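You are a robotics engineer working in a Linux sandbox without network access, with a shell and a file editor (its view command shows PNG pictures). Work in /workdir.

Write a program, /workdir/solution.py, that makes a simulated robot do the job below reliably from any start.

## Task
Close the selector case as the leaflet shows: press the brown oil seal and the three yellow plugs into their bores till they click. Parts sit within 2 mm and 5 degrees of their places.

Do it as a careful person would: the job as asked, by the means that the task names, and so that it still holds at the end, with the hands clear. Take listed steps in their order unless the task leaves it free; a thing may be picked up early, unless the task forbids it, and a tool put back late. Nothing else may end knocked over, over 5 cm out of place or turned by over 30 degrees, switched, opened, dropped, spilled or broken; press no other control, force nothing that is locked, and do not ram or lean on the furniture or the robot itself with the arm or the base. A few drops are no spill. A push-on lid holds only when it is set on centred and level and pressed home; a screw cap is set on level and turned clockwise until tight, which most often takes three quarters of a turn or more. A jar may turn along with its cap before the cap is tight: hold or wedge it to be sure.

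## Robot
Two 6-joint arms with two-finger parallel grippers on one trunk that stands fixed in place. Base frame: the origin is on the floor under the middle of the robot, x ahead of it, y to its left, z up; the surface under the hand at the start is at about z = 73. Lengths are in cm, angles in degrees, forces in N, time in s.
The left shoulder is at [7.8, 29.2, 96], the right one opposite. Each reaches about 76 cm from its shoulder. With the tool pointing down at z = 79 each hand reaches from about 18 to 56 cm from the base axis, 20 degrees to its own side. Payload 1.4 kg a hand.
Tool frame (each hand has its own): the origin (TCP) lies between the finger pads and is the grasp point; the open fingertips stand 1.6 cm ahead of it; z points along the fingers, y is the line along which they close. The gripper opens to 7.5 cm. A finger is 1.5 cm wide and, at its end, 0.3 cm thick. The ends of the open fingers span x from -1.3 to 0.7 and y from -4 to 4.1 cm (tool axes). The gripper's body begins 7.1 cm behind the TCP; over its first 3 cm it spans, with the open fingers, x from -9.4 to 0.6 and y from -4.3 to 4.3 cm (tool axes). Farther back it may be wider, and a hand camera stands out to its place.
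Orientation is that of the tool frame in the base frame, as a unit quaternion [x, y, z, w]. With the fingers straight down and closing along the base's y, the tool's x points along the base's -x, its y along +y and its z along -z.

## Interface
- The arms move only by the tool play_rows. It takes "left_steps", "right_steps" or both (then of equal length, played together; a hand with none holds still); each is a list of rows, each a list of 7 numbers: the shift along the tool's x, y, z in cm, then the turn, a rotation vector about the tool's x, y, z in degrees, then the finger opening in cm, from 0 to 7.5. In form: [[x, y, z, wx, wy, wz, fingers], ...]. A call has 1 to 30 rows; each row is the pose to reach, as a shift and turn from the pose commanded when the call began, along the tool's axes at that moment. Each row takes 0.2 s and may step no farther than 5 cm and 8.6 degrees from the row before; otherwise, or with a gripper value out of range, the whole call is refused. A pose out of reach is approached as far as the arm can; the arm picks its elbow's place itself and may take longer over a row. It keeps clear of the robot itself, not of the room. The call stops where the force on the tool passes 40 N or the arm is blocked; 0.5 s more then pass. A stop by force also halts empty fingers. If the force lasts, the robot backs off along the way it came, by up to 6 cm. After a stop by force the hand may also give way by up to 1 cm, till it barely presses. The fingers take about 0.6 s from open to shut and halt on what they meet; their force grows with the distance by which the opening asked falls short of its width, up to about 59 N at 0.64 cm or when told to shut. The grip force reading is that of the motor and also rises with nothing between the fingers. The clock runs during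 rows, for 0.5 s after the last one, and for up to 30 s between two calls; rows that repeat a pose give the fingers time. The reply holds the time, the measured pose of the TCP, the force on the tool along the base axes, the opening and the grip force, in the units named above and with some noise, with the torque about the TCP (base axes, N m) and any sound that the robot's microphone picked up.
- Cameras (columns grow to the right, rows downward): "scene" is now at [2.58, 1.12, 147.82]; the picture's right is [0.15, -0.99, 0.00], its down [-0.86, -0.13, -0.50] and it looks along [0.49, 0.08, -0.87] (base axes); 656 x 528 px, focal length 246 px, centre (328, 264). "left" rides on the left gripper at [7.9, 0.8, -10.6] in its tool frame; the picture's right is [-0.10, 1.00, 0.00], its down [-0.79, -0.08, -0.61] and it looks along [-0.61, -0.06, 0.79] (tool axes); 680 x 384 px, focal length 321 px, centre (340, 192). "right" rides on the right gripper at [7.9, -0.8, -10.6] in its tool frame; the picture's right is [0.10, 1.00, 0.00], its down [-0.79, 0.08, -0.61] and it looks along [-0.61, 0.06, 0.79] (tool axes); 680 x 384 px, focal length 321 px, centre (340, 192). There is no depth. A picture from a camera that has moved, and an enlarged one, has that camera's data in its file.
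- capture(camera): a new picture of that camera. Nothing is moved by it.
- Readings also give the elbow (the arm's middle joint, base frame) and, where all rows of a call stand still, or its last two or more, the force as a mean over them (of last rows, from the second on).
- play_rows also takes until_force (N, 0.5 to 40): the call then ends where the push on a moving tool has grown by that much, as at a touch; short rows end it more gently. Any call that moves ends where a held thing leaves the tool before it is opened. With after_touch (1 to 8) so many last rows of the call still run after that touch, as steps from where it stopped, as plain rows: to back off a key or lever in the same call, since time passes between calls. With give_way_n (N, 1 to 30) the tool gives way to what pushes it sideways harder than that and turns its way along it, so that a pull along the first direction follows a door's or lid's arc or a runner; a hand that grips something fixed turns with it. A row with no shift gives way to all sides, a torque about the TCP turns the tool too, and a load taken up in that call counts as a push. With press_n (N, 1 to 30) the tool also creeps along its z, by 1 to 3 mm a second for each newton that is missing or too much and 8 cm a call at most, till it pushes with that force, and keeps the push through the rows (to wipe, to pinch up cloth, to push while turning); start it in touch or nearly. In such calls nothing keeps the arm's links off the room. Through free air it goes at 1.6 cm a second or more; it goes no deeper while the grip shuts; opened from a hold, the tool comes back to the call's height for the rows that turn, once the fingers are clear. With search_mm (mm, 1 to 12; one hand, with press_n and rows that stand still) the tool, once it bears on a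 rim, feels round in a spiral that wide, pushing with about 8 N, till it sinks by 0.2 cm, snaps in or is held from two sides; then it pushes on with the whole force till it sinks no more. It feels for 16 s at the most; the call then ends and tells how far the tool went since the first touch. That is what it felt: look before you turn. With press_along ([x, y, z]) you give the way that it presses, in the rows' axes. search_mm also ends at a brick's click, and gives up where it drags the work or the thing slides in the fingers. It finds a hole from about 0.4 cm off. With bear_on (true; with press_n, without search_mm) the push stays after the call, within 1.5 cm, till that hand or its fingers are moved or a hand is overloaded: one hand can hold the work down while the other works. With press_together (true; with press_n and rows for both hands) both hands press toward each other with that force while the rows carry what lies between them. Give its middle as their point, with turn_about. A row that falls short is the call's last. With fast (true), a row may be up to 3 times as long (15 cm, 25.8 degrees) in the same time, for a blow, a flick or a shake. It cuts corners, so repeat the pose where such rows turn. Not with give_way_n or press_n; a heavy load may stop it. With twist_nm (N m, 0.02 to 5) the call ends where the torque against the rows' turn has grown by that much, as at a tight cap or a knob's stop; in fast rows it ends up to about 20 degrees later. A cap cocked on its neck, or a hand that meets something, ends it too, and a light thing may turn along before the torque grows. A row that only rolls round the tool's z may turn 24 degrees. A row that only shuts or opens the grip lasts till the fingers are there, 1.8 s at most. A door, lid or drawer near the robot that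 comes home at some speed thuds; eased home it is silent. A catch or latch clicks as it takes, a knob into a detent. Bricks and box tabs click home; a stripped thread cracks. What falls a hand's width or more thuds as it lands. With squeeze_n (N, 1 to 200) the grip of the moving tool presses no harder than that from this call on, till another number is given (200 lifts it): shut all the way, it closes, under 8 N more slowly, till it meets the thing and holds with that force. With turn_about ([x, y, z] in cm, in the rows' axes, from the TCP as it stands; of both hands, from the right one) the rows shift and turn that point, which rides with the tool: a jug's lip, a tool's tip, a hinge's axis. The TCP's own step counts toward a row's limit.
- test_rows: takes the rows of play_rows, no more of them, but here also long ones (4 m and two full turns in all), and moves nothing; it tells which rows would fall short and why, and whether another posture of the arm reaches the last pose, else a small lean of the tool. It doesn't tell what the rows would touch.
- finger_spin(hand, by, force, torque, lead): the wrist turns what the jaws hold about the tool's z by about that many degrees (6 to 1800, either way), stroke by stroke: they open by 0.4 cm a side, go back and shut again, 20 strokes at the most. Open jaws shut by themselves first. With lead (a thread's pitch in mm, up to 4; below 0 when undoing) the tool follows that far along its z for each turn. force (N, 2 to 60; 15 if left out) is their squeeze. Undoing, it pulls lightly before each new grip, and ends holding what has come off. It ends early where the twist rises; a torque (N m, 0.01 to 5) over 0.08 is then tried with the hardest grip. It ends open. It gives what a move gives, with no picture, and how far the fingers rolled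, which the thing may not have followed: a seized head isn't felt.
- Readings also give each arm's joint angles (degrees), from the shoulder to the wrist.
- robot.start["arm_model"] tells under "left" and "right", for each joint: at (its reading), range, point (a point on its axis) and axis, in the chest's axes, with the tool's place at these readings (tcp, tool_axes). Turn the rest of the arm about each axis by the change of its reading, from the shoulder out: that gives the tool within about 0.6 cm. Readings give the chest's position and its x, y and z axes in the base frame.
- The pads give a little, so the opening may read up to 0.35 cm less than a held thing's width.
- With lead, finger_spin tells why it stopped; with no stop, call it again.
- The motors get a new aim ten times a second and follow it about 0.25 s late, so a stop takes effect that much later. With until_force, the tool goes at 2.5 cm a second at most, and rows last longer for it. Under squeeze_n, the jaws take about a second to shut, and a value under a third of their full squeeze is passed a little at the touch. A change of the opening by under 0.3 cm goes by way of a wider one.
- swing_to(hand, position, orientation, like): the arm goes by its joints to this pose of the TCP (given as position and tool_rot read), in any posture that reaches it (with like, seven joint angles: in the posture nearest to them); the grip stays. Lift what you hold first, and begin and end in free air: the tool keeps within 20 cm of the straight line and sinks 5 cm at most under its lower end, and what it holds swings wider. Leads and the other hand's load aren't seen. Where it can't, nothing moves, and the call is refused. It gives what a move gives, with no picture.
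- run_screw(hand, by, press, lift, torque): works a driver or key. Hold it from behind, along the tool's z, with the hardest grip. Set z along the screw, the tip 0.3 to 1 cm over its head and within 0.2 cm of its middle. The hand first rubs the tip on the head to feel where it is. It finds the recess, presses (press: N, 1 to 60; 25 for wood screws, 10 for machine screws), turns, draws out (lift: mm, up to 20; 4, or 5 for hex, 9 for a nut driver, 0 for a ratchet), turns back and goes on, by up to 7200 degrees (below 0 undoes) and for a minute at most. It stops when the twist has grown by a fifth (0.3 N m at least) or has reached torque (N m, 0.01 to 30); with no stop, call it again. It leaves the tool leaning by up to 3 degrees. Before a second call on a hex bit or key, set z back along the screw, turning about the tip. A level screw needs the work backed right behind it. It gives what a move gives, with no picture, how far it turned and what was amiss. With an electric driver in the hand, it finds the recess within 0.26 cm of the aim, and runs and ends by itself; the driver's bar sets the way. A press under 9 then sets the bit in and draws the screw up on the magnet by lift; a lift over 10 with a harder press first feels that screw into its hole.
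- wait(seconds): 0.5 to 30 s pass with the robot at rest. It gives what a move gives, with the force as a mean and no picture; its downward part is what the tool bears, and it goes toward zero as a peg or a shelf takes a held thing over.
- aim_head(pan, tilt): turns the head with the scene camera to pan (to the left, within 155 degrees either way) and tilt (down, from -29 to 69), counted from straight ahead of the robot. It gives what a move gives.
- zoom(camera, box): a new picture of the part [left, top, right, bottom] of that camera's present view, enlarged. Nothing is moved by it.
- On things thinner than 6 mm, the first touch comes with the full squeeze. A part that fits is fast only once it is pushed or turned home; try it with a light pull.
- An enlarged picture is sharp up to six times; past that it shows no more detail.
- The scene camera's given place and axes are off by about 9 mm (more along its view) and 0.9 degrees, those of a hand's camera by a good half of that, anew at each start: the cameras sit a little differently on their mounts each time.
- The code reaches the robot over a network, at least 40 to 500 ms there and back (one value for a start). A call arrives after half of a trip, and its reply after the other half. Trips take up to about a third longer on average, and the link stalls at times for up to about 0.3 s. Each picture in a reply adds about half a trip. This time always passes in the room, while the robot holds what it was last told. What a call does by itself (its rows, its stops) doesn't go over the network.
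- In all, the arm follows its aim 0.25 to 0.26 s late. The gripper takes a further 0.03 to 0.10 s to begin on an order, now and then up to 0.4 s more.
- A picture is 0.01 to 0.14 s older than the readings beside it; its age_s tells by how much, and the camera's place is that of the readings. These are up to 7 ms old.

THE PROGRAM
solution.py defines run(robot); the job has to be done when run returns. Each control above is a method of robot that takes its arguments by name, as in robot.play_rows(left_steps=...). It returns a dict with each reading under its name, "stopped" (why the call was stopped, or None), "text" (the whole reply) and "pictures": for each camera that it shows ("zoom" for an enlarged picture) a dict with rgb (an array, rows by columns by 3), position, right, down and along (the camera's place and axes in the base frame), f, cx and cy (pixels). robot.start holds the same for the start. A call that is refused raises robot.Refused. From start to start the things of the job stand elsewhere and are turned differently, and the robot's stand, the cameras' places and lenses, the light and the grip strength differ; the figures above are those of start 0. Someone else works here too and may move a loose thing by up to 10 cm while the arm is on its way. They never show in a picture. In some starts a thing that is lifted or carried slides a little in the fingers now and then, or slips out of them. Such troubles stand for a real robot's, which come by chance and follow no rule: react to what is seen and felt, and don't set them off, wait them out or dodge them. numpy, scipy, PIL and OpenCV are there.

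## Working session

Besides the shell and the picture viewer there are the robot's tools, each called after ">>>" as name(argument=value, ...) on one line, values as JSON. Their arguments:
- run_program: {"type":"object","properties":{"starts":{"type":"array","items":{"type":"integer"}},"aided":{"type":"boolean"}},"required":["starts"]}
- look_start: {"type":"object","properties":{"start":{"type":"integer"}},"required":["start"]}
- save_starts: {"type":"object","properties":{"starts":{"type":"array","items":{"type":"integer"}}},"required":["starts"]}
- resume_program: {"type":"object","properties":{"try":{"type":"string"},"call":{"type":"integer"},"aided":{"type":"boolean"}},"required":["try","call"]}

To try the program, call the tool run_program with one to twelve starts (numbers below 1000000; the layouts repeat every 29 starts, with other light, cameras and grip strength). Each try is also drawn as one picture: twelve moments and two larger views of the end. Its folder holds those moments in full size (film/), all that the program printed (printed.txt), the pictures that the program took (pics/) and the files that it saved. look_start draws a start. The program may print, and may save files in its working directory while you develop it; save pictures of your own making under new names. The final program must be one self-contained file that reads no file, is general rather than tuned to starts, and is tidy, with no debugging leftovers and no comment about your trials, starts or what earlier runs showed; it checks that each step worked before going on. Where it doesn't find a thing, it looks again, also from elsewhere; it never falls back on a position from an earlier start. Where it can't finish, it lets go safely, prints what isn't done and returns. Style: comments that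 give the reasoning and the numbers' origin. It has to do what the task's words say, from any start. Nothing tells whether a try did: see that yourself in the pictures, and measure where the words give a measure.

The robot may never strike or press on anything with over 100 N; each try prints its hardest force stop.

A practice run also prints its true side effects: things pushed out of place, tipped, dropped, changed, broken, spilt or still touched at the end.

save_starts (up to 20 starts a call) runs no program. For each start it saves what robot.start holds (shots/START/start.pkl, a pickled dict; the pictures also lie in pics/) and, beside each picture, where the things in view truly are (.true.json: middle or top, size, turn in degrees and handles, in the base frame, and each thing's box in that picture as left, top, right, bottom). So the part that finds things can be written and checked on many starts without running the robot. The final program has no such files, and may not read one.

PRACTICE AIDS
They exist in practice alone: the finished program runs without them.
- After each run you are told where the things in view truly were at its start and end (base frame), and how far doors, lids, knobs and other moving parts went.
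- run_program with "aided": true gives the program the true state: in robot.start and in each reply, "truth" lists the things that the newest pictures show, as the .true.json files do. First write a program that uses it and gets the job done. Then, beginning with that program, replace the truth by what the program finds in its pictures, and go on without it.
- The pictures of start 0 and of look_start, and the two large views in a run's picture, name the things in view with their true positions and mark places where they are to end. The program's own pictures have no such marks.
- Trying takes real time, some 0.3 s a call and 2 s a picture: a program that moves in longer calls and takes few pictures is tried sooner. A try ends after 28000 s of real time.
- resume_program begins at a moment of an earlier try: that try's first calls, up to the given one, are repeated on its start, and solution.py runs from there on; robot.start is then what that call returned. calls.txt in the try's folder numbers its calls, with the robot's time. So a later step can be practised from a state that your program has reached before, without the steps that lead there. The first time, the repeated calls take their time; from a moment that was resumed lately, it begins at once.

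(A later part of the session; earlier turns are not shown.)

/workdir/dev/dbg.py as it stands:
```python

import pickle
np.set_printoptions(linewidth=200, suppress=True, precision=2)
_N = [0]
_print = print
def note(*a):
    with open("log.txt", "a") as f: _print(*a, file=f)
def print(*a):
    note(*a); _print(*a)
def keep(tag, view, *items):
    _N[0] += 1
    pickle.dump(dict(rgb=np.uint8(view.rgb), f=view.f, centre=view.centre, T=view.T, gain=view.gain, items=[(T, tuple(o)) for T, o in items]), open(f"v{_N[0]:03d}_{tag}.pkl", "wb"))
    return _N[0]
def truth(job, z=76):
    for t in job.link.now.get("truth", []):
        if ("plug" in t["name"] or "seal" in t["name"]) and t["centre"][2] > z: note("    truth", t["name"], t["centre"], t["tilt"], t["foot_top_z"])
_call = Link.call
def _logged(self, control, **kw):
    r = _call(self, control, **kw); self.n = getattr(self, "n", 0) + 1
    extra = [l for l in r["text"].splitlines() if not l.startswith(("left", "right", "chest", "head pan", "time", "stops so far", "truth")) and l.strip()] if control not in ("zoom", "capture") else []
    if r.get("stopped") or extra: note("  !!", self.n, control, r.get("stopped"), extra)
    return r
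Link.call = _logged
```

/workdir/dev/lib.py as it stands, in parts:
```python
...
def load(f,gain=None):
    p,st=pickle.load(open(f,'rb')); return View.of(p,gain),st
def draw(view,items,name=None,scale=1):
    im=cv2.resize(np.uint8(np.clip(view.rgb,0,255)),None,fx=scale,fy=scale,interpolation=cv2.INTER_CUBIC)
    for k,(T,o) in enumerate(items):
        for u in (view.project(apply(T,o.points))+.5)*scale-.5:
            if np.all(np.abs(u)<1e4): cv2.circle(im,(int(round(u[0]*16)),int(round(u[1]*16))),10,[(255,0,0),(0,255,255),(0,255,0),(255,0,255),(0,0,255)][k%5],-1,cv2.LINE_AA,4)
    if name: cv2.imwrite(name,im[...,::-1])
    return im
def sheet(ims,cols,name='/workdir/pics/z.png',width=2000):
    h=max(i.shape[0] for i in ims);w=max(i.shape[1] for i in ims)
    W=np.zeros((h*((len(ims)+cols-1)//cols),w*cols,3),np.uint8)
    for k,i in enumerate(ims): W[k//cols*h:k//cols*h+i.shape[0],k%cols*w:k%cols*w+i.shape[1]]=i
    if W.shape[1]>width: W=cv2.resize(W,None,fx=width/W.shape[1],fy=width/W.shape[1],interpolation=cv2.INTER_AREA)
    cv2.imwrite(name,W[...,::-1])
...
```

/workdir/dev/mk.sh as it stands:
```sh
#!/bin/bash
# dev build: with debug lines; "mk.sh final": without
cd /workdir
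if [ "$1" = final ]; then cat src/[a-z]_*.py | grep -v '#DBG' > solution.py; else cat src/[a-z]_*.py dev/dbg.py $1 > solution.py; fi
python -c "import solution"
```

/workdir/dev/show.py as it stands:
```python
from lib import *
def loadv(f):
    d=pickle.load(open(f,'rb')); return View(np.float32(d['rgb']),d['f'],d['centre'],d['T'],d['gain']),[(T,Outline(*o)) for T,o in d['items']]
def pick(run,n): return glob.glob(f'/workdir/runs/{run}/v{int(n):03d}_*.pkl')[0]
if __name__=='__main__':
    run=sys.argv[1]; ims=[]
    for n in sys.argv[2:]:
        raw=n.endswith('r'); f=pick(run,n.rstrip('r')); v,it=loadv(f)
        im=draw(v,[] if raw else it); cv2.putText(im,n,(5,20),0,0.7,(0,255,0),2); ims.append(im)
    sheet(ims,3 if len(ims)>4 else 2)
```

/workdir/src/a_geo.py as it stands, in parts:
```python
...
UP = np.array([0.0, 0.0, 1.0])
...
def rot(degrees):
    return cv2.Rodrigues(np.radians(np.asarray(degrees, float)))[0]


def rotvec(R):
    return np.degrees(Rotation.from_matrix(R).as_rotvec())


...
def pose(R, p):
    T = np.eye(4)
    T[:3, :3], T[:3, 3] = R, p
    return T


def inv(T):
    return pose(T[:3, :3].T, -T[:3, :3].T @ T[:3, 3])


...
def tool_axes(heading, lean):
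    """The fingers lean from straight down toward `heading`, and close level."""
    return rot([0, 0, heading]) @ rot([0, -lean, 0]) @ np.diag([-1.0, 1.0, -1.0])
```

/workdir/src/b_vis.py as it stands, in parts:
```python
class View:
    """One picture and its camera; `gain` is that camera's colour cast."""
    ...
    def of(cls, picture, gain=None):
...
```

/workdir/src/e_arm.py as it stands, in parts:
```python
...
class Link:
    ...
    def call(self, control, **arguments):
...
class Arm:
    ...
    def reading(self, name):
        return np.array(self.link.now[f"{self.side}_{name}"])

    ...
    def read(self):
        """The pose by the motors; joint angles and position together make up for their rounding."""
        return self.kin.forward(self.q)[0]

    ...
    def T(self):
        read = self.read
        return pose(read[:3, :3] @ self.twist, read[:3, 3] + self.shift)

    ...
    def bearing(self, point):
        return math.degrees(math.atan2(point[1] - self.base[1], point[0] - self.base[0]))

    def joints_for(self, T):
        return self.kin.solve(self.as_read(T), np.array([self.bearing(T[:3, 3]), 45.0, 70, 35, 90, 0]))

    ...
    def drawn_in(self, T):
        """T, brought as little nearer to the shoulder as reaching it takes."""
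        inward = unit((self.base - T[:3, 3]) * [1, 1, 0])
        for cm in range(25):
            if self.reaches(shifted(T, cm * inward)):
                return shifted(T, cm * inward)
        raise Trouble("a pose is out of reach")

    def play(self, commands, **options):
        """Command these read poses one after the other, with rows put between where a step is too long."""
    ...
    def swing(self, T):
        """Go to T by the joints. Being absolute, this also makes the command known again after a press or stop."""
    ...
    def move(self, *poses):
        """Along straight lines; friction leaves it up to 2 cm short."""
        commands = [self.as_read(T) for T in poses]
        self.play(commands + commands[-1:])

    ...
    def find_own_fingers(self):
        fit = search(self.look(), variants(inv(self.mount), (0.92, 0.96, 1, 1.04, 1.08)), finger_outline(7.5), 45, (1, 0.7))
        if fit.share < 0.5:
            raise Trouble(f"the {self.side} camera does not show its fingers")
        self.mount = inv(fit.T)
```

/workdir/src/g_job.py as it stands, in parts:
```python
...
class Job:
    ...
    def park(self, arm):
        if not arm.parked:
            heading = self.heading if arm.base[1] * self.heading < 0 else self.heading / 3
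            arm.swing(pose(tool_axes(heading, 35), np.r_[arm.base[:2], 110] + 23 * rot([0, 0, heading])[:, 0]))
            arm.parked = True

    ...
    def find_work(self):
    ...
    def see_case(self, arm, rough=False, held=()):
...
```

```bash
cd /workdir/dev; python - <<'E'
from show import *
ims=[]
for run,n in (('015_start4',8),('015_start4',9),('015_start6',40),('015_start6',41),('015_start5',223),('015_start5',224)):
    v,it=loadv(pick(run,n)); ims.append(draw(v,it))
for run,f in (('015_start4','left'),('015_start6','left')):
    p=sorted(glob.glob(f'/workdir/runs/{run}/pics/*_{f}.png'))[1]; print(p); ims.append(cv2.imread(p)[...,::-1])
sheet(ims,4)
E
grep -n "" ../runs/015_start4/calls.txt | sed -n 1,20p | tr '\n' ';'; grep -n "zoom\|aim_head" ../runs/015_start5/calls.txt | sed -n '/^4[5-9][0-9]/p' | tr '\n' ';'
```

```text
/workdir/runs/015_start4/pics/013_left.png
/workdir/runs/015_start6/pics/094_left.png
1:1 1.4 s swing_to;2:2 2.8 s wait;3:3 4.0 s swing_to;4:4 5.4 s wait;5:5 5.6 s zoom;6:6 10.7 s zoom;7:7 11.1 s zoom;8:8 12.0 s zoom;9:9 13.2 s zoom;10:10 14.3 s zoom;11:11 18.7 s capture;12:12 20.9 s swing_to;13:13 22.3 s wait;14:14 22.4 s capture;15:15 24.7 s play_rows;16:16 26.7 s swing_to;17:17 28.1 s wait;18:18 28.2 s zoom;19:19 29.8 s play_rows;20:20 31.0 s swing_to;459:459 563.1 s zoom;463:463 566.9 s zoom;472:472 579.1 s zoom;476:476 582.7 s zoom;483:483 591.6 s zoom;487:487 595.3 s zoom;490:490 598.0 s zoom;491:491 598.1 s zoom;495:495 603.3 s zoom;498:498 608.5 s zoom;
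```

View /workdir/pics/z.png

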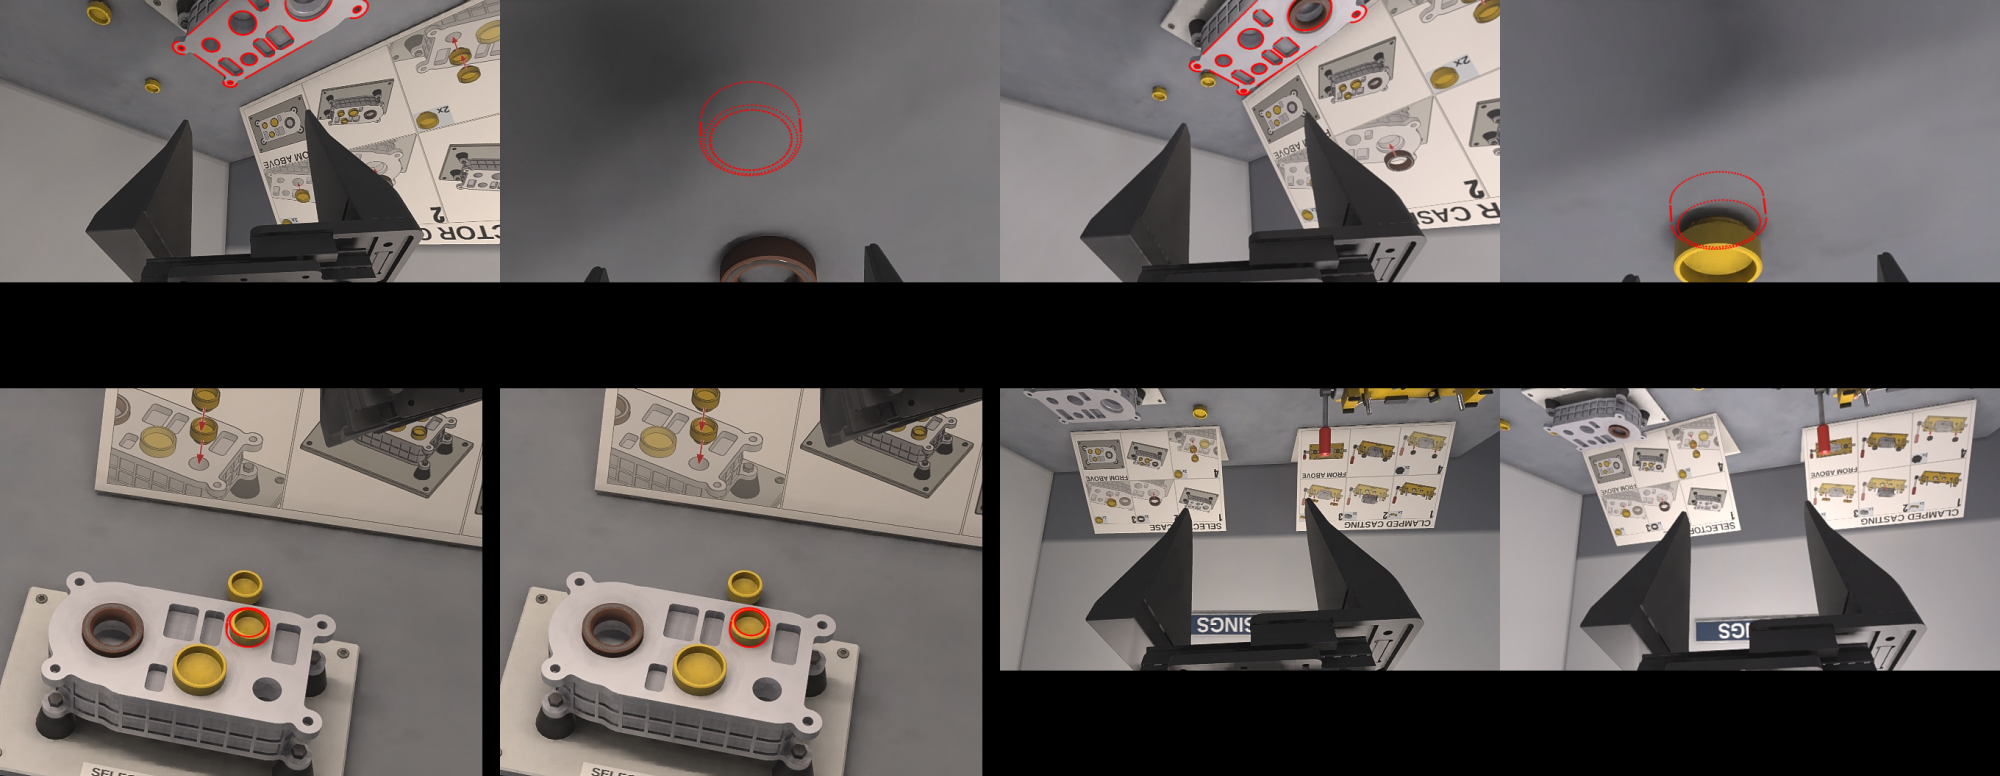

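```bash
cd /workdir/dev; ls ../runs/015_start4/pics | head -24 | tr '\n' ' '; python - <<'E'
from show import *
for run,n,pn in (('015_start4',8,None),('015_start4',9,None),('015_start6',40,None),('015_start0',8,None)):
    v,it=loadv(pick(run,n))
    for p in sorted(glob.glob(f'/workdir/runs/{run}/pics/*.png')):
        im=cv2.imread(p)[...,::-1]
        if im.shape==v.rgb.shape and np.abs(im-v.rgb).mean()<0.5:
            j=json.load(open(p[:-4]+'.json')); j['rgb']=im; w=View.of(j)
            D=inv(w.T)@v.T
            print(run,n,p[-14:],j['age_s'],w.T[:3,3],v.T[:3,3],rotvec(D[:3,:3]),'along',w.T[:3,2])
E
grep -h -m3 "  case" ../runs/015_start4/printed.txt ../runs/011_start4/printed.txt ../runs/010_start4/printed.txt | cut -c1-150; head -20 ../runs/011_start4/printed.txt | cut -c1-150
```

```text
000_left.json 000_left.png 000_right.json 000_right.png 000_scene.json 000_scene.png 006_zoom.json 006_zoom.png 007_zoom.json 007_zoom.png 009_zoom.json 009_zoom.png 010_zoom.json 010_zoom.png 011_zoom.json 011_zoom.png 012_zoom.json 012_zoom.png 013_left.json 013_left.png 017_left.json 017_left.png 022_zoom.json 022_zoom.png 015_start4 8 s/017_left.png 0.075 [40.61  6.33 98.81] [40.1   7.03 99.  ] [-1.25 -0.1   0.04] along [ 0.62 -0.54 -0.57]
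015_start4 9 s/022_zoom.png 0.076 [22.51 20.4  91.34] [21.57 20.64 93.25] [-9.9   0.61 -2.27] along [ 0.6  -0.5  -0.63]
015_start6 40 s/098_left.png 0.087 [38.6   3.41 98.78] [38.39  4.27 98.89] [-0.41 -0.35  0.36] along [ 0.59 -0.58 -0.57]
015_start0 8 s/018_left.png 0.137 [ 40.68   9.25 100.14] [ 40.53   9.33 100.01] [-1.06 -0.36  0.73] along [ 0.67 -0.49 -0.55]
  case 8 1.00 0.07 shift [ 0.51 -1.17  3.4 ] twist [ 1.77 -8.53 -2.34]
  case 73 0.99 0.10 shift [-0.18 -0.25 -0.3 ] twist [ 1.15  4.33 -1.  ]
  case 79 0.99 0.09 shift [-0.06 -0.35 -0.53] twist [ 1.24  4.42 -0.84]
q0 [22.67 42.25 71.28 38.48 90.31  0.58] down [-0.    0.45  1.53 -1.97 -0.   -0.  ]
fast [ 0.51  1.73  0.74 -0.99  1.13  0.99] [ 0.5   1.7   0.71 -1.01  1.13  0.89] [ 0.18 -0.13  1.75]
fast [ 0.47  1.68  1.13 -1.38  1.04  0.98] [ 0.47  1.63  1.1  -1.39  1.03  0.88] [ 0.22 -0.11  1.83]
fast [ 0.22  1.69  1.01 -1.46  0.88  0.72] [ 0.2   1.67  0.91 -1.44  0.89  0.72] [0.04 0.05 1.78]
fast [ 0.34  1.97  0.32 -0.89  1.2   0.82] [ 0.29  1.94  0.3  -0.9   1.18  0.83] [0.01 0.01 1.74]
fast [ 0.27  1.79  0.15 -0.95  0.81  0.73] [ 0.26  1.74  0.09 -0.93  0.81  0.73] [-0.08 -0.08  1.45]
fast [ 0.23  2.22 -0.31 -0.51  1.15  0.69] [ 0.23  2.22 -0.39 -0.5   1.15  0.59] [-0.14  0.04  1.64]
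fast [ 0.38  1.82  0.21 -0.76  1.28  0.8 ] [ 0.36  1.79  0.18 -0.77  1.29  0.7 ] [0.01 0.   1.53]
fast [ 0.48  1.78  0.38 -0.62  1.24  0.8 ] [ 0.46  1.78  0.3  -0.61  1.24  0.8 ] [ 0.17 -0.05  1.64]
fast [ 0.22  1.75  0.75 -0.98  0.9   0.63] [ 0.18  1.68  0.68 -0.97  0.89  0.64] [0.15 0.1  1.72]
fast [ 0.39  1.52  1.14 -1.43  1.15  0.73] [ 0.39  1.47  1.11 -1.43  1.15  0.63] [ 0.12 -0.01  1.72]
fast mean [ 0.35  1.79  0.55 -1.    1.08  0.79  0.33  1.76  0.5  -1.    1.08  0.74] sd [0.11 0.18 0.45 0.31 0.15 0.11 0.11 0.19 0.46 0.32 0.16 0.1 ]
mid [ 0.36  1.34  1.17 -1.54  1.02  0.65] [ 0.31  1.32  1.15 -1.55  1.    0.65] [ 0.08 -0.03  1.59]
mid [ 0.5   1.55  1.33 -1.51  1.44  0.81] [ 0.27  1.39  1.27 -1.5   0.84  0.71] [0.2  0.02 1.74]
mid [ 0.22  1.6   0.1  -0.98  0.83  0.77] [ 0.21  1.58  0.08 -0.99  0.84  0.67] [-0.12 -0.05  1.29]
mid [ 0.4   1.96  0.22 -0.82  0.95  0.76] [ 0.35  1.91  0.15 -0.72  0.93  0.77] [ 0.07 -0.1   1.66]
mid [ 0.26  1.57  1.18 -1.8   0.94  0.8 ] [ 0.26  1.57  1.09 -1.79  0.94  0.71] [-0.    0.    1.75]
mid [ 0.19  1.99  0.51 -1.14  0.9   0.64] [ 0.18  1.93  0.5  -1.06  0.9   0.63] [0.02 0.07 1.83]
mid [ 0.51  1.2   1.27 -1.5   1.2   0.61] [ 0.46  1.14  1.19 -1.39  1.18  0.61] [ 0.2  -0.06  1.5 ]
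mid [ 0.28  1.36  1.76 -1.77  1.06  0.91] [ 0.27  1.34  1.74 -1.78  1.06  0.91] [0.26 0.1  1.9 ]
```

```bash
cd /workdir/dev; cat > x2.py <<'E'

def run(robot):
    job = Job(robot)
    for arm in job.arms: job.park(arm)
    job.find_work()
    arm = job.arms[0]
    m0 = arm.mount.copy()
    arm.find_own_fingers()
    D = inv(m0) @ arm.mount
    note("mount", D[:3, 3], rotvec(D[:3, :3]))
    heading = arm.bearing(job.case[:3, 3])
    for lean, up, back in ((20, 12, 4), (20, 12, 4), (25, 12, 6), (15, 12, 6), (20, 12, 4), (30, 8, 8), (10, 10, 6), (20, 8, 6)):
        arm.shift, arm.twist = np.zeros(3), np.eye(3)
        T = pose(tool_axes(heading, lean), job.case[:3, 3] + up * UP - back * rot([0, 0, heading])[:, 0])
        T2 = arm.drawn_in(T)
        arm.swing(T2)
        note(lean, up, back, "drawn", np.linalg.norm((T2 - T)[:3, 3]), "q", arm.q, arm.reading("joint angles"), "qT", arm.joints_for(T2), "F", arm.reading("ft_force"), arm.reading("ft_torque"))
        R = Rotation.from_quat(arm.reading("tool_rot")).as_matrix()
        note("   read vs given", rotvec(arm.read[:3, :3].T @ R), arm.read[:3, 3] - arm.reading("position"))
        job.see_case(arm, rough=True)
E
./mk.sh dev/x2.py
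```

```text
(no output)
```

>>> run_program(starts=[4], aided=true)

```text
start 4: the program ran to its end; ended at 35 s after 30 calls; force stops 0; side effects: none; picture: runs/016_start4/film.png
truly, at the start (base frame, cm): oil seal middle [36.9, 8.5, 73.6], turned 57.0 degrees; wide bore plug middle [64.5, 15.9, 73.8], turned 83.0 degrees; narrow bore plug middle [54.7, -29.1, 73.8], turned 54.0 degrees; narrow bore plug middle [43.1, -20.8, 73.8], turned -33.0 degrees; star knob middle [47.8, 35.7, 74.0], turned -90.0 degrees
truly, at the end (base frame, cm): oil seal middle [36.9, 8.5, 73.6], turned 57.0 degrees; wide bore plug middle [64.5, 15.9, 73.8], turned 83.0 degrees; narrow bore plug middle [54.7, -29.1, 73.8], turned 54.0 degrees; narrow bore plug middle [43.1, -20.8, 73.8], turned -33.0 degrees; leaflet middle [80.2, -1.8, 86.3], turned -91.0 degrees; star knob middle [47.8, 35.7, 74.0], turned -90.0 degrees; star knob middle [55.3, 35.7, 74.0], turned -90.0 degrees
```

```bash
cd /workdir; cat runs/016_start4/log.txt | cut -c1-250
```

```text
leaflet 1.00 [-2.3  16.64 -6.53] case [53.37 -3.55 80.5 ] [ -0.    -0.   -89.67]
mount [ 0.18 -0.35 -0.81] [-1.2  -0.2   0.13]
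20 12 4 drawn 1.0000000000000002 q [35.61 61.77 26.13 74.2  89.5  -0.6 ] [35.6 61.7  0.  26.1 74.2 89.5 -0.6] qT [35.31 59.76 27.27 72.97 90.    0.  ] F [ 9.9 -7.8  1.8] [ 0.05  0.13 -0.06]
   read vs given [-0.    0.01 -0.09] [-0.  0.  0.]
  case 1 0.99 0.08 shift [ 0.03 -0.87  2.39] twist [ 1.75 -6.56 -2.5 ]
20 12 4 drawn 1.0000000000000002 q [35.56 61.7  26.61 74.12 89.51 -0.6 ] [35.6 61.7  0.  26.6 74.1 89.5 -0.6] qT [35.31 59.76 27.27 72.97 90.    0.  ] F [ 8.8 -6.7  1.8] [ 0.08  0.14 -0.04]
   read vs given [ 0.   -0.07  0.07] [-0. -0. -0.]
  case 2 0.98 0.09 shift [-1.16 -0.04  0.2 ] twist [ 1.74 -2.5  -2.6 ]
25 12 6 drawn 0.0 q [35.55 44.7  56.35 54.34 89.48 -0.5 ] [35.5 44.7  0.  56.4 54.4 89.5 -0.5] qT [35.31 45.1  55.3  54.6  90.    0.  ] F [-8.2  5.9 -4.7] [-0.04 -0.06 -0.1 ]
   read vs given [-0.05 -0.   -0.03] [-0.  0.  0.]
  case 3 0.99 0.08 shift [-0.93 -0.19  0.56] twist [ 1.64 -2.58 -2.52]
15 12 6 drawn 1.0000000000000002 q [35.54 64.81 19.53 82.95 89.59 -0.7 ] [35.5 64.8  0.  19.5 82.9 89.6 -0.7] qT [35.31 61.92 22.41 80.67 90.    0.  ] F [ 5.4 -4.6 -1.2] [ 0.02  0.13 -0.08]
   read vs given [ 0.02 -0.05 -0.08] [ 0. -0.  0.]
  case 4 0.99 0.09 shift [ 0.75 -1.42  3.85] twist [  1.86 -10.22  -2.55]
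20 12 4 drawn 1.0000000000000002 q [35.52 59.62 29.33 73.04 89.49 -0.6 ] [35.5 59.6  0.  29.3 73.  89.5 -0.6] qT [35.31 59.76 27.27 72.97 90.    0.  ] F [-4.9  3.4 -2.4] [ 0.01  0.03 -0.05]
   read vs given [-0.05 -0.09  0.01] [ 0. -0.  0.]
  case 5 0.98 0.08 shift [-1.24  0.05  0.19] twist [ 1.69 -2.58 -2.64]
30 8 8 drawn 0.0 q [35.53 35.31 83.79 32.39 89.49 -0.4 ] [35.5 35.3  0.  83.8 32.4 89.5 -0.4] qT [35.31 35.53 81.99 32.48 90.    0.  ] F [-5.2  4.2 -2.4] [-0.02  0.03 -0.11]
   read vs given [-0.03  0.08 -0.01] [-0.  0.  0.]
  case 6 0.97 0.09 shift [-1.1  -0.02  0.46] twist [ 1.5  -2.15 -2.48]
10 10 6 drawn 3.0000000000000004 q [35.53 58.23 32.62 76.91 89.69 -0.6 ] [35.5 58.2  0.  32.6 76.9 89.7 -0.6] qT [35.31 58.48 33.61 77.9  90.    0.  ] F [ 2.7 -2.2  1.6] [-0.06 -0.09 -0.09]
   read vs given [ 0.04 -0.02 -0.07] [0. 0. 0.]
  case 7 0.99 0.08 shift [-0.91 -0.21  0.23] twist [ 1.82 -2.83 -2.83]
20 8 6 drawn 0.0 q [35.52 53.73 52.44 58.13 89.59 -0.4 ] [35.5 53.7  0.  52.4 58.1 89.6 -0.4] qT [35.31 51.78 51.47 56.75 90.    0.  ] F [-0.7 -0.1 -2.6] [ 0.03  0.13 -0.1 ]
   read vs given [ 0.05 -0.   -0.  ] [0. 0. 0.]
  case 8 1.00 0.06 shift [-0.82 -0.19  0.32] twist [ 1.73 -2.52 -2.65]
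```

```bash
cd /workdir/dev; python show.py 016_start4 1 2 4 5; cat ../runs/016_start4/calls.txt | tr '\n' ';'
```

```text
1 1.4 s swing_to;2 2.7 s wait;3 4.0 s swing_to;4 5.4 s wait;5 5.6 s zoom;6 9.0 s capture;7 11.1 s swing_to;8 12.5 s wait;9 12.7 s capture;10 14.1 s swing_to;11 15.4 s wait;12 15.6 s capture;13 17.3 s swing_to;14 18.7 s wait;15 18.9 s capture;16 20.6 s swing_to;17 21.9 s wait;18 22.1 s capture;19 23.5 s swing_to;20 24.9 s wait;21 25.1 s capture;22 27.0 s swing_to;23 28.3 s wait;24 28.5 s capture;25 30.4 s swing_to;26 31.8 s wait;27 32.0 s capture;28 33.4 s swing_to;29 34.8 s wait;30 35.0 s capture;
```

View /workdir/pics/z.png

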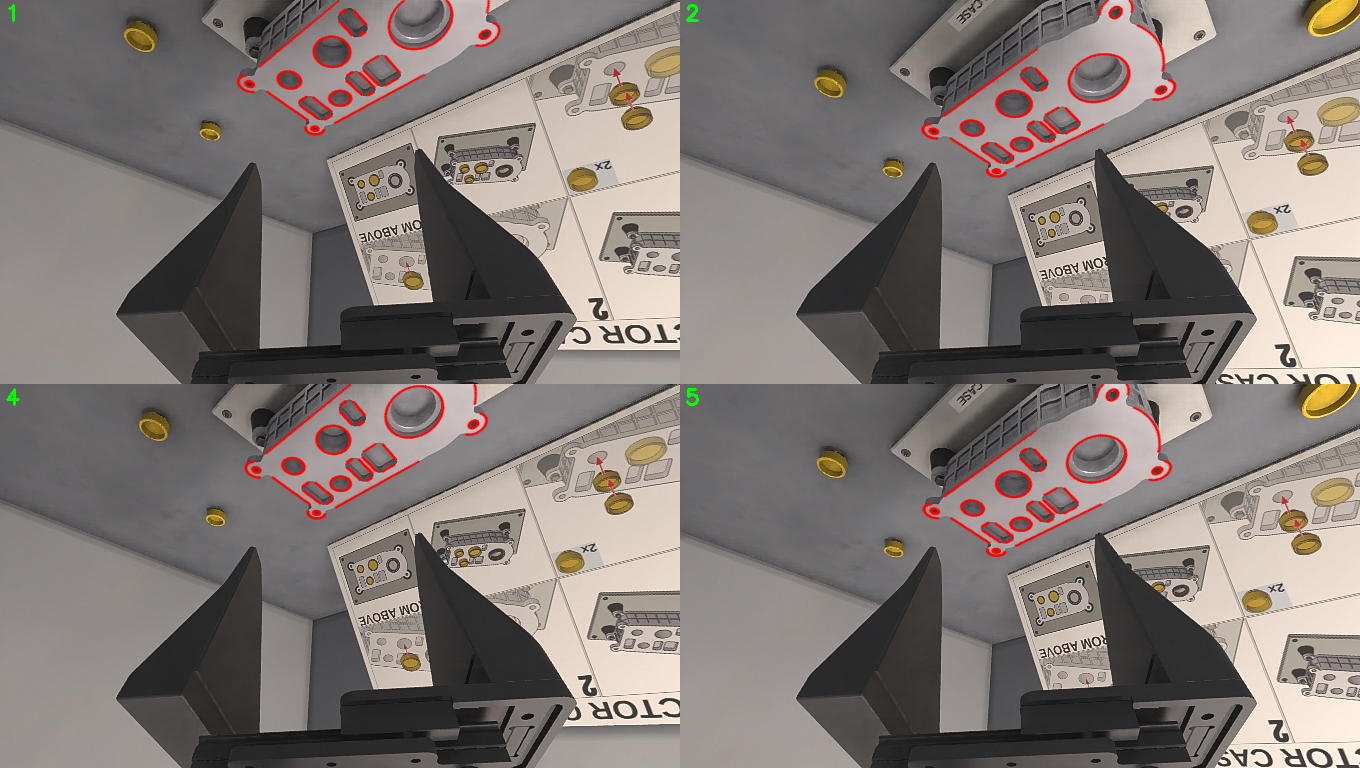

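```bash
cd /workdir/dev; cat > x2.py <<'E'

def run(robot):
    job = Job(robot)
    for arm in job.arms: job.park(arm)
    job.find_work()
    arm = job.arms[0]
    arm.find_own_fingers()
    heading = arm.bearing(job.case[:3, 3])
    def look(tag):
        arm.shift, arm.twist = np.zeros(3), np.eye(3)
        note(tag, "t %.1f" % job.link.now["time"], "q", arm.reading("joint angles"), "elbow", arm.reading("elbow"), "F", arm.reading("ft_force"))
        job.see_case(arm, rough=True)
        arm.shift, arm.twist = np.zeros(3), np.eye(3)
    for lean, up, back, how in ((15, 12, 6, "swing"), (20, 12, 5, "swing"), (20, 12, 6.5, "swing"), (20, 12, 9, "swing"), (15, 12, 6, "rows")):
        job.park(arm)
        T = arm.drawn_in(pose(tool_axes(heading, lean), job.case[:3, 3] + up * UP - back * rot([0, 0, heading])[:, 0]))
        if how == "swing": arm.swing(T)
        else: arm.move(T); arm.parked = False
        look(how)
        job.link.call("wait", seconds=2)
        look(" wait")
        arm.play([arm.command] * 3)
        look(" still rows")
E
./mk.sh dev/x2.py
```

```text
(no output)
```

>>> run_program(starts=[4], aided=true)

```text
start 4: the program ran to its end; ended at 66 s after 48 calls; force stops 0; side effects: none; picture: runs/017_start4/film.png
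truly, at the start (base frame, cm): oil seal middle [36.9, 8.5, 73.6], turned 57.0 degrees; wide bore plug middle [64.5, 15.9, 73.8], turned 83.0 degrees; narrow bore plug middle [54.7, -29.1, 73.8], turned 54.0 degrees; narrow bore plug middle [43.1, -20.8, 73.8], turned -33.0 degrees; star knob middle [47.8, 35.7, 74.0], turned -90.0 degrees
truly, at the end (base frame, cm): oil seal middle [36.9, 8.5, 73.6], turned 57.0 degrees; wide bore plug middle [64.5, 15.9, 73.8], turned 83.0 degrees; narrow bore plug middle [54.7, -29.1, 73.8], turned 54.0 degrees; narrow bore plug middle [43.1, -20.8, 73.8], turned -33.0 degrees; leaflet middle [80.2, -1.8, 86.3], turned -91.0 degrees; star knob middle [47.8, 35.7, 74.0], turned -90.0 degrees; star knob middle [55.3, 35.7, 74.0], turned -90.0 degrees
truly, parts that move: yellow tilting fixture turns from 0 (shut) to 40 (open) degrees: -0 at the start, -0 to -0 on the way, -0 at the end
```

```bash
cd /workdir; cat runs/017_start4/log.txt | cut -c1-250 | paste - - | head -0; tail -n +2 runs/017_start4/log.txt | paste - - | cut -c1-230; python -c "
import pickle;s=pickle.load(open('shots/4/start.pkl','rb'));m=s['arm_model']['left'];print(m['range'],m['at'],m['point'])"
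```

```text
swing t 12.6 q [35.6 63.9  0.  20.7 83.1 89.5 -0.6] elbow [ 26.59  15.22 107.62] F [ 6.1 -5.   0.6]	  case 1 1.00 0.07 shift [ 1.58 -2.    5.38] twist [  1.88 -13.42  -2.41]
 wait t 15.8 q [35.6 64.   0.  21.  82.2 89.5 -0.6] elbow [ 26.59  15.22 107.62] F [ 6.1 -4.6 -0.3]	  case 2 0.99 0.08 shift [-1.45  0.16 -0.05] twist [ 1.73 -2.47 -2.75]
 still rows t 17.7 q [35.6 64.3  0.  20.4 82.5 89.5 -0.6] elbow [ 26.94  14.95 107.61] F [ 5.4 -5.  -0.1]	  case 3 0.99 0.08 shift [-1.47  0.18 -0.06] twist [ 1.73 -2.47 -2.74]
swing t 24.8 q [35.6 61.7  0.  26.5 74.  89.3 -0.6] elbow [ 26.69  15.23 108.43] F [10.7 -7.4  1.7]	  case 4 0.98 0.08 shift [-0.84 -0.28  0.71] twist [ 1.74 -3.44 -2.55]
 wait t 28.0 q [35.6 62.   0.  26.3 74.3 89.3 -0.6] elbow [ 26.32  15.42 108.41] F [ 9.  -7.   1.7]	  case 5 0.99 0.08 shift [-1.16 -0.01  0.19] twist [ 1.73 -2.47 -2.61]
 still rows t 29.9 q [35.6 61.9  0.  26.3 74.3 89.3 -0.6] elbow [ 26.32  15.42 108.41] F [ 9.4 -6.9  1.6]	  case 6 0.99 0.09 shift [-1.16 -0.    0.2 ] twist [ 1.73 -2.45 -2.61]
swing t 36.8 q [35.6 50.2  0.  42.6 66.6 89.4 -0.5] elbow [ 23.9   17.16 112.99] F [ 1.4 -1.5  2.8]	  case 7 0.99 0.09 shift [-0.87 -0.27  0.55] twist [ 1.7  -2.69 -2.54]
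 wait t 40.1 q [35.6 50.2  0.  42.7 66.5 89.4 -0.5] elbow [ 23.9   17.16 112.99] F [ 2.2 -2.2  3.8]	  case 8 0.99 0.08 shift [-0.87 -0.27  0.55] twist [ 1.71 -2.66 -2.56]
 still rows t 41.9 q [35.6 50.2  0.  42.7 66.5 89.4 -0.5] elbow [ 23.9   17.16 112.99] F [ 2.1 -2.4  3.4]	  case 9 0.99 0.08 shift [-0.85 -0.27  0.52] twist [ 1.72 -2.71 -2.56]
swing t 48.6 q [35.7 41.5  0.  60.3 60.  89.5 -0.7] elbow [ 21.82  18.47 116.1 ] F [-7.6  5.3 -3.5]	  case 10 1.00 0.09 shift [-0.9  -0.33  0.51] twist [ 1.72 -2.64 -2.62]
 wait t 51.9 q [35.6 41.5  0.  60.2 60.  89.5 -0.7] elbow [ 21.82  18.47 116.1 ] F [-7.4  4.5 -3.2]	  case 11 1.00 0.09 shift [-0.89 -0.32  0.5 ] twist [ 1.7  -2.66 -2.61]
 still rows t 53.8 q [35.6 41.5  0.  60.2 60.  89.5 -0.6] elbow [ 21.82  18.47 116.1 ] F [-6.8  5.4 -2.6]	  case 12 0.99 0.08 shift [-0.88 -0.32  0.51] twist [ 1.69 -2.64 -2.55]
rows t 60.9 q [35.1 58.4  0.  29.3 76.5 90.8  0.8] elbow [ 26.07  15.88 109.72] F [-2.4  2.7 -1.4]	  case 13 0.99 0.09 shift [ 0.54 -0.83  3.04] twist [ 1.71 -7.17 -3.2 ]
 wait t 64.1 q [35.2 59.8  0.  27.9 78.7 90.7  0.8] elbow [ 26.36  15.75 109.15] F [ 7.  -5.3  1.8]	  case 14 0.99 0.09 shift [-0.88  0.16  0.15] twist [ 1.55 -2.52 -3.18]
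 still rows t 65.9 q [35.2 59.7  0.  28.  78.6 90.7  0.7] elbow [ 26.36  15.75 109.15] F [ 7.6 -4.3  1.8]	  case 15 0.99 0.08 shift [-0.88  0.16  0.14] twist [ 1.56 -2.51 -3.27]
[[-148.0, 173.0], [-88.0, 118.0], [0.0, 0.0], [2.0, 175.0], [-88.0, 88.0], [2.0, 178.0], [-118.0, 118.0]] [42.21, 12.6, 0.0, 91.58, 75.19, 90.06, 41.39] [[6.0, 30.0, -4.09], [7.48, 28.65, 0.0], [7.48, 28.65, 0.0], [11.74, 24.79, 25.76], [30.43, 7.84, 25.58], [33.41, 5.13, 18.23], [30.52, 7.76, 14.65]]
```

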